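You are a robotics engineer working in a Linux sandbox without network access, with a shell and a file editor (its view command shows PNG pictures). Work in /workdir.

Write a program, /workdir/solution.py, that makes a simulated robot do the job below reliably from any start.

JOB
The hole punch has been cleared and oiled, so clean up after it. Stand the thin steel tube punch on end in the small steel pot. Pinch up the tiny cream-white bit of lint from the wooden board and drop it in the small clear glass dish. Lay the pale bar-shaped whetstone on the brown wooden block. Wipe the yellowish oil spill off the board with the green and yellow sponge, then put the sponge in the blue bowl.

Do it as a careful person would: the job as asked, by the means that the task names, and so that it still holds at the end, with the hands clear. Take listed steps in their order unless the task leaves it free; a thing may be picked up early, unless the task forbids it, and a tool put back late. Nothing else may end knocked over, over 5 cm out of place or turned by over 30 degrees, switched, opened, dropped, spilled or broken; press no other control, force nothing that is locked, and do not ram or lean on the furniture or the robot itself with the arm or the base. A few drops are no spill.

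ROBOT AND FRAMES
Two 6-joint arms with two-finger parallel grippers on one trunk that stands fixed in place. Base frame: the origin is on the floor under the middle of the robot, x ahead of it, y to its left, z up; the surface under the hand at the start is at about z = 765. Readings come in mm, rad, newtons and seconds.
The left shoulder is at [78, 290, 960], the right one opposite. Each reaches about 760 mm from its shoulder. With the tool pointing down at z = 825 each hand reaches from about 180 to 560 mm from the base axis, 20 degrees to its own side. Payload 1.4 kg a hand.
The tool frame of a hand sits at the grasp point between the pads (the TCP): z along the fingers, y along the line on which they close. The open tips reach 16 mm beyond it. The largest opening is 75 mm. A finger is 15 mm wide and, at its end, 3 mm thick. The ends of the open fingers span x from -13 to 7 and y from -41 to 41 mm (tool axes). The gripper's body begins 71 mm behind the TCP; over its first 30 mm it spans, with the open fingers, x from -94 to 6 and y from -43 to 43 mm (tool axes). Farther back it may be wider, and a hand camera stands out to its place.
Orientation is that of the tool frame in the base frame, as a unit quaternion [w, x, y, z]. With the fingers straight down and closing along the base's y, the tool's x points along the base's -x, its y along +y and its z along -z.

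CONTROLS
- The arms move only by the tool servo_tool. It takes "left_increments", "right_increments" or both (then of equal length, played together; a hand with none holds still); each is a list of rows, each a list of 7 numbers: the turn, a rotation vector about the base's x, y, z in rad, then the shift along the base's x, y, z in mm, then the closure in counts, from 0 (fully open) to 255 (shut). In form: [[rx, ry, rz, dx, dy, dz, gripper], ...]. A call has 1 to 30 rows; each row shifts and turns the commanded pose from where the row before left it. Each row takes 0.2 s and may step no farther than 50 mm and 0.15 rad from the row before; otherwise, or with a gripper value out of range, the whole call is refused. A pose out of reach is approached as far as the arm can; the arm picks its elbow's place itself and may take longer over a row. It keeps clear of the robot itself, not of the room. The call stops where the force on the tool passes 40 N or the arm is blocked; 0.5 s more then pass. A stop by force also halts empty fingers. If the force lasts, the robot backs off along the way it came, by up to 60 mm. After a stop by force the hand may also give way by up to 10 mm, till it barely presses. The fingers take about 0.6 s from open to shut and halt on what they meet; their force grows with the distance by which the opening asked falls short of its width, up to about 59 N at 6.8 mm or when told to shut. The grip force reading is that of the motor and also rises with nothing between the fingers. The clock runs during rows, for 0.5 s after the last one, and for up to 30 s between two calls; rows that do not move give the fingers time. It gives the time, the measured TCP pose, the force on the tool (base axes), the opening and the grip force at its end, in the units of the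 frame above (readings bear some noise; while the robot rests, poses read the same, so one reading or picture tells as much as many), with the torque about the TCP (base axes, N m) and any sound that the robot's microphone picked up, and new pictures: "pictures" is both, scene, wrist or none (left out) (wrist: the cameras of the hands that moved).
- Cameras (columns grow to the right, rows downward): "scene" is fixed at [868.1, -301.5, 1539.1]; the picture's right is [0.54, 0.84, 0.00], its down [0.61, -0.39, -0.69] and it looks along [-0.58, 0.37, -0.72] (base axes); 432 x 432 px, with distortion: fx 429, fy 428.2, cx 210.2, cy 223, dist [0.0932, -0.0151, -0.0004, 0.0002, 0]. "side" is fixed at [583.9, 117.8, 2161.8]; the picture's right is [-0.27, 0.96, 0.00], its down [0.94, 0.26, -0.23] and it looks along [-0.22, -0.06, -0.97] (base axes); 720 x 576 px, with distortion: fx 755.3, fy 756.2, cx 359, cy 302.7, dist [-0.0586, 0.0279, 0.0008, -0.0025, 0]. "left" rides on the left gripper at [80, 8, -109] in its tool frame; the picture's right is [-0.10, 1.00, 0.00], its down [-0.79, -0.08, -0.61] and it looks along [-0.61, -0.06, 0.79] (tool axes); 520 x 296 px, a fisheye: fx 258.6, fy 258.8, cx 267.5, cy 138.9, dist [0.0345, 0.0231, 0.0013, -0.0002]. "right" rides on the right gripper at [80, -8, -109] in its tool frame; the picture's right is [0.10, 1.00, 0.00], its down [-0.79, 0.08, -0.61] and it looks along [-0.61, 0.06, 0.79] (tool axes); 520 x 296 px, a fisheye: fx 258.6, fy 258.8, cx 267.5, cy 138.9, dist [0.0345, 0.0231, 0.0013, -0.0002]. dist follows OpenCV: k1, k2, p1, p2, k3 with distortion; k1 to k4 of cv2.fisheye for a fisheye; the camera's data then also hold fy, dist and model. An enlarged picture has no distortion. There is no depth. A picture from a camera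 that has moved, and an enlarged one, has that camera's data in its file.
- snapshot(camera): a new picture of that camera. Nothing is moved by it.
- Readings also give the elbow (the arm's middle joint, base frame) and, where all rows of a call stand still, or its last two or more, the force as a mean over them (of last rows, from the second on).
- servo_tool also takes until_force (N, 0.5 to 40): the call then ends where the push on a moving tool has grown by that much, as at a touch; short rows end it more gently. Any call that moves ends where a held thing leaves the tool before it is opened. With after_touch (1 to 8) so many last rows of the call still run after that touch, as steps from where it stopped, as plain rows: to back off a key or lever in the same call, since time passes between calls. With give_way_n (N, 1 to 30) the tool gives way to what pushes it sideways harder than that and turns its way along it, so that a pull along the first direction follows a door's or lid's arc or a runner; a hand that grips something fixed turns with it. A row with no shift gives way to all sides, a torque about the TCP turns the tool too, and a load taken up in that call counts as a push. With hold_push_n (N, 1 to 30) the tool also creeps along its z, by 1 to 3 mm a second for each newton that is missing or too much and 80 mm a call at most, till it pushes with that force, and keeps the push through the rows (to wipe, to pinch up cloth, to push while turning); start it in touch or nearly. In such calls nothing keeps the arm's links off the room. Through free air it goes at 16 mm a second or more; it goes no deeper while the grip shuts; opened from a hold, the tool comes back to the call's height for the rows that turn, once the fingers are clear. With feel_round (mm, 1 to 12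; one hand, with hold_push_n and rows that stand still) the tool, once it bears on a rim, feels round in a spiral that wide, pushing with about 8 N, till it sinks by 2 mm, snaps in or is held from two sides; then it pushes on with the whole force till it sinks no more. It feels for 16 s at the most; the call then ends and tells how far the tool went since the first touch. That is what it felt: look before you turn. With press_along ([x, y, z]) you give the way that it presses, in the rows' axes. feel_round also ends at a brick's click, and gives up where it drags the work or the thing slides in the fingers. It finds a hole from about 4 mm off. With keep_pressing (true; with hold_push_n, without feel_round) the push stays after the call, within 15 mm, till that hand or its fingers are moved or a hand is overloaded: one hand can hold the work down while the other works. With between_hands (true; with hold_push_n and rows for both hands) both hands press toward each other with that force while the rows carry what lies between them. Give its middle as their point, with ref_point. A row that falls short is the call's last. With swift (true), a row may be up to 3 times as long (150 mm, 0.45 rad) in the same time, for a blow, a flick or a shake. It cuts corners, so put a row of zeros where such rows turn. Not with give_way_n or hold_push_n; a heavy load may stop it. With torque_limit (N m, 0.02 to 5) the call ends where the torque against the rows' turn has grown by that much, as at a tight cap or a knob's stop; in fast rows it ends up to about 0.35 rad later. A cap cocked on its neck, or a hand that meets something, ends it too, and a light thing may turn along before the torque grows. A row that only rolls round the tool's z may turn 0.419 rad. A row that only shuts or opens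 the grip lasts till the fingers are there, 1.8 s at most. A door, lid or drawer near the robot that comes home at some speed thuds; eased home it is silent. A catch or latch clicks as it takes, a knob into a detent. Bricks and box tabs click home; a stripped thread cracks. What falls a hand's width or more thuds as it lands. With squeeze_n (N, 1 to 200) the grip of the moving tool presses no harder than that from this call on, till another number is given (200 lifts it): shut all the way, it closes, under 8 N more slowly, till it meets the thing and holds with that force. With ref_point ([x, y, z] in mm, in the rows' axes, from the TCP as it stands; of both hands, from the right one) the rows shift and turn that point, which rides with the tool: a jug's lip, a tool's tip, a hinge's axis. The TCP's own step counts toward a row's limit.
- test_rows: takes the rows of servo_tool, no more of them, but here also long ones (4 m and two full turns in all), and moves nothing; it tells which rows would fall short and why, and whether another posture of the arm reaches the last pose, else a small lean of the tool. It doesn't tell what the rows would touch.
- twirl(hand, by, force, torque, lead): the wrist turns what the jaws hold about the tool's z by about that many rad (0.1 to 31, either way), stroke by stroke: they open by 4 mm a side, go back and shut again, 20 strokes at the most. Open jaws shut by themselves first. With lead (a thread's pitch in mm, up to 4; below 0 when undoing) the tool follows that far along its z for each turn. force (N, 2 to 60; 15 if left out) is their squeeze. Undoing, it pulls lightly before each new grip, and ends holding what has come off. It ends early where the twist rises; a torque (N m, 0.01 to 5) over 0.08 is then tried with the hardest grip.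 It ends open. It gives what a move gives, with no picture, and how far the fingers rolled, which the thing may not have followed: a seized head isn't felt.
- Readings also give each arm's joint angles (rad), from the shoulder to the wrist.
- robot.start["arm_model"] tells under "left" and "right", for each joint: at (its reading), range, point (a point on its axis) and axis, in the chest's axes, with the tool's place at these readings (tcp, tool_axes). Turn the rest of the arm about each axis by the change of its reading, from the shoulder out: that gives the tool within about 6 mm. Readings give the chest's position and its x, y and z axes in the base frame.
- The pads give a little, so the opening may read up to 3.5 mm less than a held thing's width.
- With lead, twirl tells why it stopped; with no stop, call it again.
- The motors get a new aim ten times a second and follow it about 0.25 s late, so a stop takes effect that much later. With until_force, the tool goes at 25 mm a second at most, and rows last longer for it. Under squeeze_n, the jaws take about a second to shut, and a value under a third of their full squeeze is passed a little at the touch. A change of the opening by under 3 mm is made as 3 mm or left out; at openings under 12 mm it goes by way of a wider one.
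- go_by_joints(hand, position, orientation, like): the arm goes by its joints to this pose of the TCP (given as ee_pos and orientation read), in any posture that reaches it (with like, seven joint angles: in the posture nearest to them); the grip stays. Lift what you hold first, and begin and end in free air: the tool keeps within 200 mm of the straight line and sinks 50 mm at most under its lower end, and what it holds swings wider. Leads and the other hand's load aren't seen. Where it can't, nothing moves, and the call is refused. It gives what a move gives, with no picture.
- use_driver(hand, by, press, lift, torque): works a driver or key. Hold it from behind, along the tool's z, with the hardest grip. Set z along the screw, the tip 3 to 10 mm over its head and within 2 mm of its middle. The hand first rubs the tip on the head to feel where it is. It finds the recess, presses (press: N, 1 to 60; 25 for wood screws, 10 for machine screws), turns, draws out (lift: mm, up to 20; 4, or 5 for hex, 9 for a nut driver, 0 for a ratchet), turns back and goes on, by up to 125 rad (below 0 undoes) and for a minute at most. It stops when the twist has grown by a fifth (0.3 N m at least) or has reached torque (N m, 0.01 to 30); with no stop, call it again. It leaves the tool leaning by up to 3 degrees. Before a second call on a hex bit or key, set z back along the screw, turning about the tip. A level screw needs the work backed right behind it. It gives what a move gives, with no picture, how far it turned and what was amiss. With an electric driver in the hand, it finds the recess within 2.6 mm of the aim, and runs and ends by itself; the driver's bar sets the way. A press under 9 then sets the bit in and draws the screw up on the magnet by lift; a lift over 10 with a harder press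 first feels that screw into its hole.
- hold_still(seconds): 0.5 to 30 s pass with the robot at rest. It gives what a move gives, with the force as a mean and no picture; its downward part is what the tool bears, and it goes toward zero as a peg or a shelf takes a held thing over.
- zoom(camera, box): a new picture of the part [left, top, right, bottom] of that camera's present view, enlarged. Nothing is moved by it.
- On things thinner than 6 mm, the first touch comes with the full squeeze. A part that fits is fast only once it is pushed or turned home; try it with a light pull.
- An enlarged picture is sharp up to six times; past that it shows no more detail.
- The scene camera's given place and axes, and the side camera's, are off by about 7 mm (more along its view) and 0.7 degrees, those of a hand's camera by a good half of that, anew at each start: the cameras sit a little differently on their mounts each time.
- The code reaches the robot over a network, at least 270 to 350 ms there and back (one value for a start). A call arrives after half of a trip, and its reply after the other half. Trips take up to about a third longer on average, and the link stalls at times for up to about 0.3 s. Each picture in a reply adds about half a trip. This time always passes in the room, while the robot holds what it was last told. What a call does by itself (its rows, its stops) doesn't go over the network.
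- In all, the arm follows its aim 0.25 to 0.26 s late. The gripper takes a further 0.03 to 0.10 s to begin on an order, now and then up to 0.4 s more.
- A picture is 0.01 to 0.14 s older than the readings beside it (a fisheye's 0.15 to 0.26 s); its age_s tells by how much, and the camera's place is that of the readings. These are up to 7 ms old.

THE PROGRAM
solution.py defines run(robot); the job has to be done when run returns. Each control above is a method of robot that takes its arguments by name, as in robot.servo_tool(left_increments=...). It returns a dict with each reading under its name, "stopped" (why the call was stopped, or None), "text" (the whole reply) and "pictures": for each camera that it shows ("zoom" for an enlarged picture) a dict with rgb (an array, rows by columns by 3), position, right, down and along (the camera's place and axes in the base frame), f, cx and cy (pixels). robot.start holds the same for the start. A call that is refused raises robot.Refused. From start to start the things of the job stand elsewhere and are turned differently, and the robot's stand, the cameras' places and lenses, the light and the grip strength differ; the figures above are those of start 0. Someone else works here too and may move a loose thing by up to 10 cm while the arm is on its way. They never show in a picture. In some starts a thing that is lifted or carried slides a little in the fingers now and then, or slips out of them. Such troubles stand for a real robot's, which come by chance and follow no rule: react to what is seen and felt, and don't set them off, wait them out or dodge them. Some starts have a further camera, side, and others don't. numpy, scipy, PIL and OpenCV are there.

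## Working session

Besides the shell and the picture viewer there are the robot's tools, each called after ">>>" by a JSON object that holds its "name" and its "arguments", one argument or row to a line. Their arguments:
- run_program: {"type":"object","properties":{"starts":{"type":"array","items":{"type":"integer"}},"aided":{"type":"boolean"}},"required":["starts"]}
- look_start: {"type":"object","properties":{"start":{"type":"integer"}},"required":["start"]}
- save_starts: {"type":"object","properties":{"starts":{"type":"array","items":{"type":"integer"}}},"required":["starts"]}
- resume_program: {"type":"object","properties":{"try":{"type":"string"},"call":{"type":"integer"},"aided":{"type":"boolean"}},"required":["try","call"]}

Start 0 reads:
t: 0.0
left_ee_pos: [302.0, 144.6, 1012.4]
left_orientation: [0.003, 0.001, 1.0, 0.002]
left_contact_force: [0.3, 0.5, 0.4]
left_torque: [0.01, -0.04, -0.01]
left_width: 75.0
left_grasp_force: 0.2
left_joint angles: [0.501, 0.209, 0.0, 1.463, 1.466, 1.578, 0.499]
left_elbow: [125.9, 263.9, 1218.0]
right_ee_pos: [256.8, -94.1, 1012.5]
right_orientation: [0.002, -0.001, 1.0, 0.0]
right_contact_force: [0.2, -1.1, -0.5]
right_torque: [0.01, -0.04, 0.0]
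right_width: 75.0
right_grasp_force: 0.1
right_joint angles: [0.709, 0.175, 0.0, 1.504, 1.459, 1.573, 0.707]
right_elbow: [110.0, -257.1, 1219.9]
chest position: [-0.0, -0.0, 960.0]
chest axes: [[1.0, 0.0, 0.0], [0.0, 1.0, 0.0], [0.0, 0.0, 1.0]]
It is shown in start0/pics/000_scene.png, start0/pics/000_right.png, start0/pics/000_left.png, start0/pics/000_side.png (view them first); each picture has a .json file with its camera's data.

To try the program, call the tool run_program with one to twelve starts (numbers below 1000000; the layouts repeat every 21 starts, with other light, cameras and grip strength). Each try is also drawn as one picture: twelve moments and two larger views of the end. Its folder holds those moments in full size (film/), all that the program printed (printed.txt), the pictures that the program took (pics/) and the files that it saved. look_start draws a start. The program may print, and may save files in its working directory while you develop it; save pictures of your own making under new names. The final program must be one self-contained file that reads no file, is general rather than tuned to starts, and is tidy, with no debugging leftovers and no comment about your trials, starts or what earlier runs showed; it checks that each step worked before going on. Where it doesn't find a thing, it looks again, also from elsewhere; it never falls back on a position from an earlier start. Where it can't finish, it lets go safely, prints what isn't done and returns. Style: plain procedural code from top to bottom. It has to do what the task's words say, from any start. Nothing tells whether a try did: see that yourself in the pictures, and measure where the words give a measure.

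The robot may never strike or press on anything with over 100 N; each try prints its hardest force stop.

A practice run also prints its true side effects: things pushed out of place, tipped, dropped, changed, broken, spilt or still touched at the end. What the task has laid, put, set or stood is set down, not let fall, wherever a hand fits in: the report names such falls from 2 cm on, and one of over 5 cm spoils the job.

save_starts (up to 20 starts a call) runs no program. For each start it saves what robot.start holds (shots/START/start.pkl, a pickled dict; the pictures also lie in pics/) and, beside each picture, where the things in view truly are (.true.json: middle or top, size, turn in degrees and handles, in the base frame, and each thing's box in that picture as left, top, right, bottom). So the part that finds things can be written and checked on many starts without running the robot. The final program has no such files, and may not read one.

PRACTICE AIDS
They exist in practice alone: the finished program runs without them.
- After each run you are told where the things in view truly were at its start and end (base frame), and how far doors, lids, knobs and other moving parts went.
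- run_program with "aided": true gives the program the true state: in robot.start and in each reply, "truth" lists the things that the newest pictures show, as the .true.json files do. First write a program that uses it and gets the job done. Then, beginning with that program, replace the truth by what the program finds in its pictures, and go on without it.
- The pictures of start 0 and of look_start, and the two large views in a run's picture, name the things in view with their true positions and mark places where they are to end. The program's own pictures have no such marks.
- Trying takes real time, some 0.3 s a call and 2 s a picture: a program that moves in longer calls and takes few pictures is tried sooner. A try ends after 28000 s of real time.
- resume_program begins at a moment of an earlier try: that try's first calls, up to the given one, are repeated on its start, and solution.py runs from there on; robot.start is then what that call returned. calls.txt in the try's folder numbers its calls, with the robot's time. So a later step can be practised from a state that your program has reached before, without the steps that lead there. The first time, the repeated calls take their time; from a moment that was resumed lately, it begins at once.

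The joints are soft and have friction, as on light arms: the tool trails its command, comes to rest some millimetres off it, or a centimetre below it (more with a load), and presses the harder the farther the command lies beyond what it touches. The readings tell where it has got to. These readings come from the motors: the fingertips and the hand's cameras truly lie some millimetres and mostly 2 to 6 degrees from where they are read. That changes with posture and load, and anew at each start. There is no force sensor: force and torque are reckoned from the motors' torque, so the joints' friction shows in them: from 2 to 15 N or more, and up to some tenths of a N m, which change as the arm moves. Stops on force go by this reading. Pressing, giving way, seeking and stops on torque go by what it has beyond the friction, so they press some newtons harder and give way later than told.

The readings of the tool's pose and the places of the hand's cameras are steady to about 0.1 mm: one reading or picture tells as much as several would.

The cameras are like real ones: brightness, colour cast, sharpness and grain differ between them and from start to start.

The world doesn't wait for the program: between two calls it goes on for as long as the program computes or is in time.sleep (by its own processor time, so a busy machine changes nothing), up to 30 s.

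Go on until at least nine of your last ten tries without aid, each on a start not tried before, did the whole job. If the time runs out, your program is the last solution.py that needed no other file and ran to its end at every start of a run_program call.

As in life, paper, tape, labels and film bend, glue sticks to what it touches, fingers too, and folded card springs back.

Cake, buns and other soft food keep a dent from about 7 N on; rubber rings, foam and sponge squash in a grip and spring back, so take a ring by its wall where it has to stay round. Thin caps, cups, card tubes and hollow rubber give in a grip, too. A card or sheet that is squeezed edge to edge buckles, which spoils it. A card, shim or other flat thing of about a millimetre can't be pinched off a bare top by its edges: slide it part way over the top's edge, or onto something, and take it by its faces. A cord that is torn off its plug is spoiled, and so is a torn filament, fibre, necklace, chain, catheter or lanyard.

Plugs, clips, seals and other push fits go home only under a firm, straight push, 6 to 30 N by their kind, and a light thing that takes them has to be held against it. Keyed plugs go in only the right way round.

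```bash
cd /workdir; ls -laR . | head -60; cat start0/pics/*.json; nproc; python3 -c "import cv2,numpy,scipy,sys;print(cv2.__version__,numpy.__version__,scipy.__version__,sys.version)"; pip list 2>/dev/null
```

```text
.:
total 16
drwxr-xr-x  4 agent agent 4096 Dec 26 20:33 .
drwxr-xr-x 22 root  root  4096 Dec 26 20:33 ..
drwxr-xr-x  2 agent agent 4096 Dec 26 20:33 pics
drwxr-xr-x  3 agent agent 4096 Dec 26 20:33 start0

./pics:
total 8
drwxr-xr-x 2 agent agent 4096 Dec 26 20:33 .
drwxr-xr-x 4 agent agent 4096 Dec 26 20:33 ..

./start0:
total 12
drwxr-xr-x 3 agent agent 4096 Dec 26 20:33 .
drwxr-xr-x 4 agent agent 4096 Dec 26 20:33 ..
drwxr-xr-x 2 agent agent 4096 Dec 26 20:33 pics

./start0/pics:
total 1444
drwxr-xr-x 2 agent agent   4096 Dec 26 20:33 .
drwxr-xr-x 3 agent agent   4096 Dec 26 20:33 ..
-rw-r--r-- 1 agent agent    270 Jan  1  1970 000_left.json
-rw-r--r-- 1 agent agent 256842 Jan  1  1970 000_left.png
-rw-r--r-- 1 agent agent    272 Jan  1  1970 000_right.json
-rw-r--r-- 1 agent agent 262182 Jan  1  1970 000_right.png
-rw-r--r-- 1 agent agent    274 Jan  1  1970 000_scene.json
-rw-r--r-- 1 agent agent 283690 Jan  1  1970 000_scene.png
-rw-r--r-- 1 agent agent    274 Jan  1  1970 000_side.json
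-rw-r--r-- 1 agent agent 641946 Jan  1  1970 000_side.png
{"position": [220.5, 152.5, 1122.7], "right": [0.1, 0.9949, 0.0066], "down": [0.7824, -0.0828, 0.6172], "along": [0.6146, -0.0566, -0.7868], "f": 258.6, "cx": 267.5, "cy": 138.9, "fy": 258.8, "dist": [0.0345, 0.0231, 0.0013, -0.0002], "model": "fisheye", "age_s": 0.211}{"position": [176.1, -102.2, 1122.5], "right": [-0.0979, 0.9952, 0.0018], "down": [0.7839, 0.076, 0.6162], "along": [0.6131, 0.0617, -0.7875], "f": 258.6, "cx": 267.5, "cy": 138.9, "fy": 258.8, "dist": [0.0345, 0.0231, 0.0013, -0.0002], "model": "fisheye", "age_s": 0.223}{"position": [868.1, -301.5, 1539.1], "right": [0.5354, 0.8446, 0.0], "down": [0.6123, -0.3882, -0.6888], "along": [-0.5817, 0.3688, -0.725], "f": 429.0, "cx": 210.2, "cy": 223.0, "fy": 428.2, "dist": [0.0932, -0.0151, -0.0004, 0.0002, 0], "model": "radial", "age_s": 0.024}{"position": [583.9, 117.8, 2161.8], "right": [-0.2676, 0.9635, 0.0], "down": [0.9385, 0.2607, -0.2265], "along": [-0.2182, -0.0606, -0.974], "f": 755.3, "cx": 359.0, "cy": 302.7, "fy": 756.2, "dist": [-0.0586, 0.0279, 0.0008, -0.0025, 0], "model": "radial", "age_s": 0.037}2
4.12.0 2.3.5 1.16.1 3.13.15 (main, Aug  5 2026, 12:25:43) [GCC 15.3.0]
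```

View /workdir/start0/pics/000_scene.png

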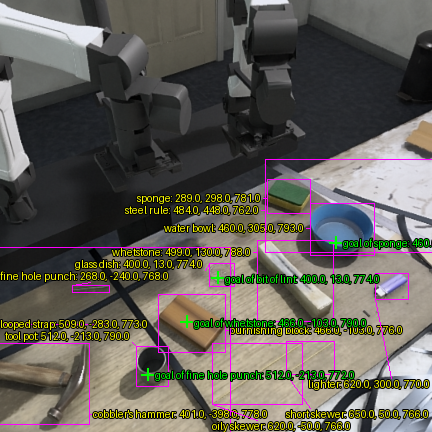

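View /workdir/start0/pics/000_side.png

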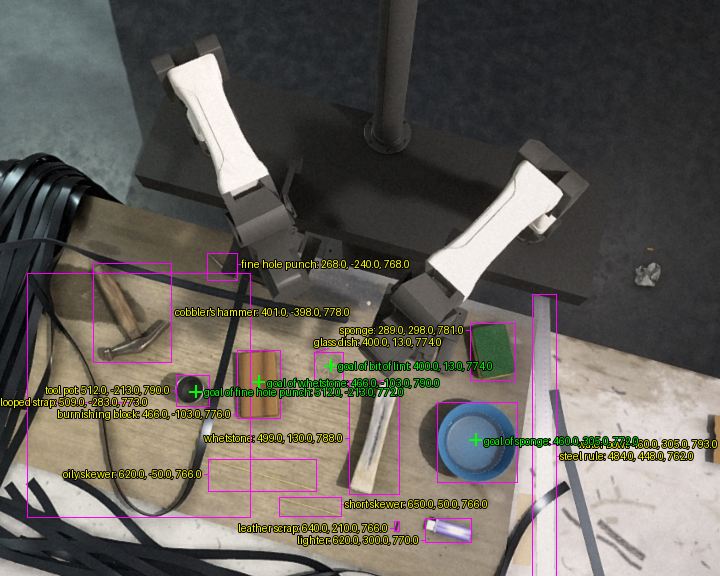

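View /workdir/start0/pics/000_left.png

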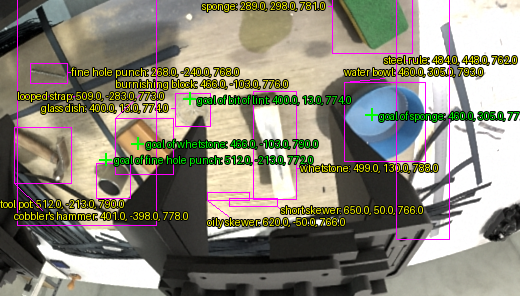

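View /workdir/start0/pics/000_right.png

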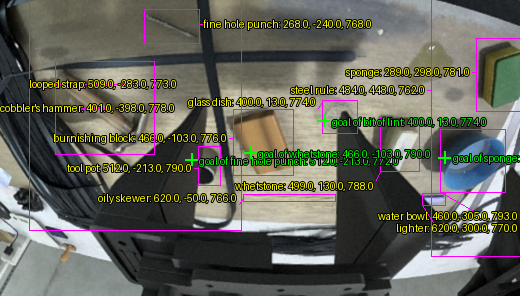

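>>> {"name": "save_starts", "arguments": {
  "starts": [0,1,2,3,4,5,6,7,8,9,10,11,12,13,14,15,16,17,18,19]
}}

```text
shots/0: start.pkl, pics/000_scene.true.json, pics/000_right.true.json, pics/000_left.true.json, pics/000_side.true.json
shots/1: start.pkl, pics/000_scene.true.json, pics/000_right.true.json, pics/000_left.true.json, pics/000_side.true.json
shots/2: start.pkl, pics/000_scene.true.json, pics/000_right.true.json, pics/000_left.true.json, pics/000_side.true.json
shots/3: start.pkl, pics/000_scene.true.json, pics/000_right.true.json, pics/000_left.true.json, pics/000_side.true.json
shots/4: start.pkl, pics/000_scene.true.json, pics/000_right.true.json, pics/000_left.true.json, pics/000_side.true.json
shots/5: start.pkl, pics/000_scene.true.json, pics/000_right.true.json, pics/000_left.true.json, pics/000_side.true.json
shots/6: start.pkl, pics/000_scene.true.json, pics/000_right.true.json, pics/000_left.true.json, pics/000_side.true.json
shots/7: start.pkl, pics/000_scene.true.json, pics/000_right.true.json, pics/000_left.true.json, pics/000_side.true.json
shots/8: start.pkl, pics/000_scene.true.json, pics/000_right.true.json, pics/000_left.true.json, pics/000_side.true.json
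shots/9: start.pkl, pics/000_scene.true.json, pics/000_right.true.json, pics/000_left.true.json, pics/000_side.true.json
shots/10: start.pkl, pics/000_scene.true.json, pics/000_right.true.json, pics/000_left.true.json, pics/000_side.true.json
shots/11: start.pkl, pics/000_scene.true.json, pics/000_right.true.json, pics/000_left.true.json, pics/000_side.true.json
shots/12: start.pkl, pics/000_scene.true.json, pics/000_right.true.json, pics/000_left.true.json, pics/000_side.true.json
shots/13: start.pkl, pics/000_scene.true.json, pics/000_right.true.json, pics/000_left.true.json, pics/000_side.true.json
shots/14: start.pkl, pics/000_scene.true.json, pics/000_right.true.json, pics/000_left.true.json, pics/000_side.true.json
shots/15: start.pkl, pics/000_scene.true.json, pics/000_right.true.json, pics/000_left.true.json, pics/000_side.true.json
shots/16: start.pkl, pics/000_scene.true.json, pics/000_right.true.json, pics/000_left.true.json, pics/000_side.true.json
shots/17: start.pkl, pics/000_scene.true.json, pics/000_right.true.json, pics/000_left.true.json, pics/000_side.true.json
shots/18: start.pkl, pics/000_scene.true.json, pics/000_right.true.json, pics/000_left.true.json, pics/000_side.true.json
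shots/19: start.pkl, pics/000_scene.true.json, pics/000_right.true.json, pics/000_left.true.json, pics/000_side.true.json
```

```bash
cd /workdir; ls -la shots/0 shots/0/pics; cat shots/0/pics/000_side.true.json; echo; python3 -c "
import pickle,pprint
s=pickle.load(open('shots/0/start.pkl','rb'))
for k,v in s.items():
    if k=='pictures':
        for c,p in v.items():
            print(c,{a:(b if a!='rgb' else b.shape) for a,b in p.items()})
    else: print(k,':',v)
"
```

```text
shots/0:
total 2684
drwxr-xr-x  3 agent agent    4096 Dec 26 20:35 .
drwxr-xr-x 22 agent agent    4096 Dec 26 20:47 ..
drwxr-xr-x  2 agent agent    4096 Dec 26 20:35 pics
-rw-r--r--  1 agent agent 2733014 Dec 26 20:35 start.pkl

shots/0/pics:
total 1404
drwxr-xr-x 2 agent agent   4096 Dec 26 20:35 .
drwxr-xr-x 3 agent agent   4096 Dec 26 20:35 ..
-rw-r--r-- 1 agent agent    270 Jan  1  1970 000_left.json
-rw-r--r-- 1 agent agent 235082 Jan  1  1970 000_left.png
-rw-r--r-- 1 agent agent   2551 Jan  1  1970 000_left.true.json
-rw-r--r-- 1 agent agent    272 Jan  1  1970 000_right.json
-rw-r--r-- 1 agent agent 246273 Jan  1  1970 000_right.png
-rw-r--r-- 1 agent agent   2556 Jan  1  1970 000_right.true.json
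-rw-r--r-- 1 agent agent    274 Jan  1  1970 000_scene.json
-rw-r--r-- 1 agent agent 262081 Jan  1  1970 000_scene.png
-rw-r--r-- 1 agent agent   2590 Jan  1  1970 000_scene.true.json
-rw-r--r-- 1 agent agent    274 Jan  1  1970 000_side.json
-rw-r--r-- 1 agent agent 643105 Jan  1  1970 000_side.png
-rw-r--r-- 1 agent agent   2619 Jan  1  1970 000_side.true.json
{"time_s": 0.0, "things": [{"name": "fine hole punch", "centre": [268.0, -240.0, 768.0], "size": [78.0, 6.0, 7.0], "yaw": 64.0, "tilt": 30, "foot_top_z": [764.0, 772.0], "box": [207, 253, 237, 280]}, {"name": "tool pot", "centre": [512.0, -213.0, 790.0], "size": [52.0, 52.0, 50.0], "yaw": -179.0, "tilt": 0, "foot_top_z": [765.0, 815.0], "box": [176, 375, 209, 406]}, {"name": "glass dish", "centre": [400.0, 13.0, 774.0], "size": [55.0, 54.0, 17.0], "yaw": -90.0, "tilt": 0, "foot_top_z": [765.0, 782.0], "box": [314, 352, 343, 382]}, {"name": "whetstone", "centre": [499.0, 130.0, 788.0], "size": [199.0, 40.0, 45.0], "yaw": 0.0, "tilt": 0, "foot_top_z": [765.0, 810.0], "box": [349, 380, 399, 494]}, {"name": "burnishing block", "centre": [466.0, -103.0, 776.0], "size": [120.0, 70.0, 22.0], "yaw": 20.0, "tilt": 0, "foot_top_z": [765.0, 787.0], "box": [237, 350, 280, 418]}, {"name": "sponge", "centre": [289.0, 298.0, 781.0], "corners": [[342.0, 291.0, 794.0], [316.0, 345.0, 768.0], [236.0, 305.0, 768.0], [262.0, 251.0, 782.0]], "top_z": 797.0, "box": [470, 323, 515, 380]}, {"name": "water bowl", "centre": [460.0, 305.0, 793.0], "size": [140.0, 136.0, 56.0], "yaw": -153.0, "tilt": 0, "foot_top_z": [765.0, 821.0], "box": [437, 402, 517, 482]}, {"name": "looped strap", "centre": [509.0, -283.0, 773.0], "corners": [[741.0, -245.0, 784.0], [681.0, -165.0, 765.0], [159.0, -189.0, 763.0], [397.0, -590.0, 783.0]], "top_z": 797.0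, "own_corners": [[160.0, -205.0, 763.0], [385.0, -581.0, 791.0], [666.0, -327.0, 765.0], [667.0, -163.0, 766.0]], "lies_open": 0.96, "box": [27, 273, 250, 517]}, {"name": "cobbler's hammer", "centre": [401.0, -398.0, 778.0], "size": [190.0, 135.0, 27.0], "yaw": 47.0, "tilt": 1, "foot_top_z": [763.0, 792.0], "box": [93, 263, 171, 362]}, {"name": "leather scrap", "centre": [640.0, 210.0, 766.0], "size": [4.0, 16.0, 2.0], "yaw": -90.0, "tilt": 0, "foot_top_z": [765.0, 767.0], "box": [394, 521, 399, 531]}, {"name": "lighter", "centre": [620.0, 300.0, 770.0], "size": [80.0, 24.0, 11.0], "yaw": -90.0, "tilt": 0, "foot_top_z": [765.0, 776.0], "box": [425, 518, 471, 542]}, {"name": "steel rule", "centre": [484.0, 448.0, 762.0], "size": [1000.0, 31.0, 1.0], "yaw": 14.0, "tilt": 1, "foot_top_z": [758.0, 765.0], "box": [532, 294, 556, 601]}, {"name": "short skewer", "centre": [650.0, 50.0, 766.0], "size": [118.0, 2.0, 2.0], "yaw": -90.0, "tilt": 0, "foot_top_z": [765.0, 767.0], "box": [279, 497, 341, 516]}, {"name": "oily skewer", "centre": [620.0, -50.0, 766.0], "size": [207.0, 3.0, 3.0], "yaw": -90.0, "tilt": 0, "foot_top_z": [765.0, 768.0], "box": [208, 459, 316, 491]}]}
stopped : None
text : t: 0.0
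left_ee_pos: [302.0, 144.6, 1012.4]
left_orientation: [0.003, 0.001, 1.0, 0.002]
left_contact_force: [0.3, 0.5, 0.4]
left_torque: [0.01, -0.04, -0.01]
left_width: 75.0
left_grasp_force: 0.2
left_joint angles: [0.501, 0.209, 0.0, 1.463, 1.466, 1.578, 0.499]
left_elbow: [125.9, 263.9, 1218.0]
right_ee_pos: [256.8, -94.1, 1012.5]
right_orientation: [0.002, -0.001, 1.0, 0.0]
right_contact_force: [0.2, -1.1, -0.5]
right_torque: [0.01, -0.04, 0.0]
right_width: 75.0
right_grasp_force: 0.1
right_joint angles: [0.709, 0.175, 0.0, 1.504, 1.459, 1.573, 0.707]
right_elbow: [110.0, -257.1, 1219.9]
chest position: [-0.0, -0.0, 960.0]
chest axes: [[1.0, 0.0, 0.0], [0.0, 1.0, 0.0], [0.0, 0.0, 1.0]]
t : 0.0
left_ee_pos : [302.0, 144.6, 1012.4]
left_orientation : [0.003, 0.001, 1.0, 0.002]
left_contact_force : [0.3, 0.5, 0.4]
left_torque : [0.01, -0.04, -0.01]
left_width : 75.0
left_grasp_force : 0.2
left_joint angles : [0.501, 0.209, 0.0, 1.463, 1.466, 1.578, 0.499]
left_elbow : [125.9, 263.9, 1218.0]
right_ee_pos : [256.8, -94.1, 1012.5]
right_orientation : [0.002, -0.001, 1.0, 0.0]
right_contact_force : [0.2, -1.1, -0.5]
right_torque : [0.01, -0.04, 0.0]
right_width : 75.0
right_grasp_force : 0.1
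right_joint angles : [0.709, 0.175, 0.0, 1.504, 1.459, 1.573, 0.707]
right_elbow : [110.0, -257.1, 1219.9]
chest position : [-0.0, -0.0, 960.0]
chest axes : [[1.0, 0.0, 0.0], [0.0, 1.0, 0.0], [0.0, 0.0, 1.0]]
scene {'position': array([ 868.1, -301.5, 1539.1]), 'right': array([0.5354, 0.8446, 0.    ]), 'down': array([ 0.6123, -0.3882, -0.6888]), 'along': array([-0.5817,  0.3688, -0.725 ]), 'f': 429.0, 'cx': 210.2, 'cy': 223.0, 'fy': 428.2, 'dist': array([ 0.0932, -0.0151, -0.0004,  0.0002,  0.    ]), 'model': 'radial', 'age_s': 0.024, 'rgb': (432, 432, 3)}
right {'position': array([ 176.1, -102.2, 1122.5]), 'right': array([-0.0979,  0.9952,  0.0018]), 'down': array([0.7839, 0.076 , 0.6162]), 'along': array([ 0.6131,  0.0617, -0.7875]), 'f': 258.6, 'cx': 267.5, 'cy': 138.9, 'fy': 258.8, 'dist': array([ 0.0345,  0.0231,  0.0013, -0.0002]), 'model': 'fisheye', 'age_s': 0.223, 'rgb': (296, 520, 3)}
left {'position': array([ 220.5,  152.5, 1122.7]), 'right': array([0.1   , 0.9949, 0.0066]), 'down': array([ 0.7824, -0.0828,  0.6172]), 'along': array([ 0.6146, -0.0566, -0.7868]), 'f': 258.6, 'cx': 267.5, 'cy': 138.9, 'fy': 258.8, 'dist': array([ 0.0345,  0.0231,  0.0013, -0.0002]), 'model': 'fisheye', 'age_s': 0.211, 'rgb': (296, 520, 3)}
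side {'position': array([ 583.9,  117.8, 2161.8]), 'right': array([-0.2676,  0.9635,  0.    ]), 'down': array([ 0.9385,  0.2607, -0.2265]), 'along': array([-0.2182, -0.0606, -0.974 ]), 'f': 755.3, 'cx': 359.0, 'cy': 302.7, 'fy': 756.2, 'dist': array([-0.0586,  0.0279,  0.0008, -0.0025,  0.    ]), 'model': 'radial', 'age_s': 0.037, 'rgb': (576, 720, 3)}
arm_model : {'left': {'at': [0.50143, 0.20944, 0.0, 1.46328, 1.46555, 1.57743, 0.49951], 'range': [[-2.58309, 3.01942], [-1.53589, 2.05949], [0.0, 0.0], [0.03491, 3.05433], [-1.53589, 1.53589], [0.03491, 3.10669], [-2.05949, 2.05949]], 'point': [[60.0, 300.0, -40.9], [77.5, 290.4, 0.0], [77.5, 290.4, 0.0], [125.7, 264.0, 258.2], [344.7, 143.9, 293.0], [379.6, 124.8, 219.1], [345.2, 143.9, 183.7]], 'axis': [[0.0, 0.0, -1.0], [0.4807, 0.8769, 0.0], [0.0, 0.0, 0.0], [0.4807, 0.8769, 0.0], [0.4807, 0.8769, 0.0], [0.8769, -0.4807, 0.0034], [-0.0061, -0.0041, 1.0]], 'slides': [False, False, False, False, False, False, False], 'tcp': [302.0, 144.6, 52.4], 'tool_axes': [[-1.0, 0.0019, -0.0061], [0.0019, 1.0, 0.0041], [0.0061, 0.0041, -1.0]]}, 'right': {'at': [0.7086, 0.17471, 0.0, 1.50465, 1.45875, 1.57307, 0.70721], 'range': [[-2.58309, 3.01942], [-1.53589, 2.05949], [0.0, 0.0], [0.03491, 3.05433], [-1.53589, 1.53589], [0.03491, 3.10669], [-2.05949, 2.05949]], 'point': [[60.0, -300.0, -40.9], [75.2, -287.0, 0.0], [75.2, -287.0, 0.0], [110.0, -257.1, 260.0], [299.9, -94.3, 293.1], [330.1, -68.5, 219.2], [300.2, -94.2, 183.8]], 'axis': [[0.0, 0.0, 1.0], [-0.6508, 0.7592, 0.0], [0.0, 0.0, 0.0], [-0.6508, 0.7592, 0.0], [-0.6508, 0.7592, 0.0], [-0.7592, -0.6508, -0.0035], [0.0041, 0.0006, -1.0]], 'slides': [False, False, False, False, False, False, False], 'tcp': [256.8, -94.2, 52.6], 'tool_axes': [[-1.0, -0.0014, -0.0041], [-0.0014,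 1.0, 0.0006], [0.0041, 0.0006, -1.0]]}}
```

>>> {"name": "save_starts", "arguments": {
  "starts": [20,21,22,23,24,25,26,27,28,29,30,31,32,33,34,35,36,37,38,39]
}}

```text
shots/20: start.pkl, pics/000_scene.true.json, pics/000_right.true.json, pics/000_left.true.json, pics/000_side.true.json
shots/21: start.pkl, pics/000_scene.true.json, pics/000_right.true.json, pics/000_left.true.json, pics/000_side.true.json
shots/22: start.pkl, pics/000_scene.true.json, pics/000_right.true.json, pics/000_left.true.json, pics/000_side.true.json
shots/23: start.pkl, pics/000_scene.true.json, pics/000_right.true.json, pics/000_left.true.json, pics/000_side.true.json
shots/24: start.pkl, pics/000_scene.true.json, pics/000_right.true.json, pics/000_left.true.json, pics/000_side.true.json
shots/25: start.pkl, pics/000_scene.true.json, pics/000_right.true.json, pics/000_left.true.json, pics/000_side.true.json
shots/26: start.pkl, pics/000_scene.true.json, pics/000_right.true.json, pics/000_left.true.json, pics/000_side.true.json
shots/27: start.pkl, pics/000_scene.true.json, pics/000_right.true.json, pics/000_left.true.json, pics/000_side.true.json
shots/28: start.pkl, pics/000_scene.true.json, pics/000_right.true.json, pics/000_left.true.json, pics/000_side.true.json
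shots/29: start.pkl, pics/000_scene.true.json, pics/000_right.true.json, pics/000_left.true.json, pics/000_side.true.json
shots/30: start.pkl, pics/000_scene.true.json, pics/000_right.true.json, pics/000_left.true.json, pics/000_side.true.json
shots/31: start.pkl, pics/000_scene.true.json, pics/000_right.true.json, pics/000_left.true.json, pics/000_side.true.json
shots/32: start.pkl, pics/000_scene.true.json, pics/000_right.true.json, pics/000_left.true.json, pics/000_side.true.json
shots/33: start.pkl, pics/000_scene.true.json, pics/000_right.true.json, pics/000_left.true.json, pics/000_side.true.json
shots/34: start.pkl, pics/000_scene.true.json, pics/000_right.true.json, pics/000_left.true.json, pics/000_side.true.json
shots/35: start.pkl, pics/000_scene.true.json, pics/000_right.true.json, pics/000_left.true.json, pics/000_side.true.json
shots/36: start.pkl, pics/000_scene.true.json, pics/000_right.true.json, pics/000_left.true.json, pics/000_side.true.json
shots/37: start.pkl, pics/000_scene.true.json, pics/000_right.true.json, pics/000_left.true.json, pics/000_side.true.json
shots/38: start.pkl, pics/000_scene.true.json, pics/000_right.true.json, pics/000_left.true.json, pics/000_side.true.json
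shots/39: start.pkl, pics/000_scene.true.json, pics/000_right.true.json, pics/000_left.true.json, pics/000_side.true.json
```

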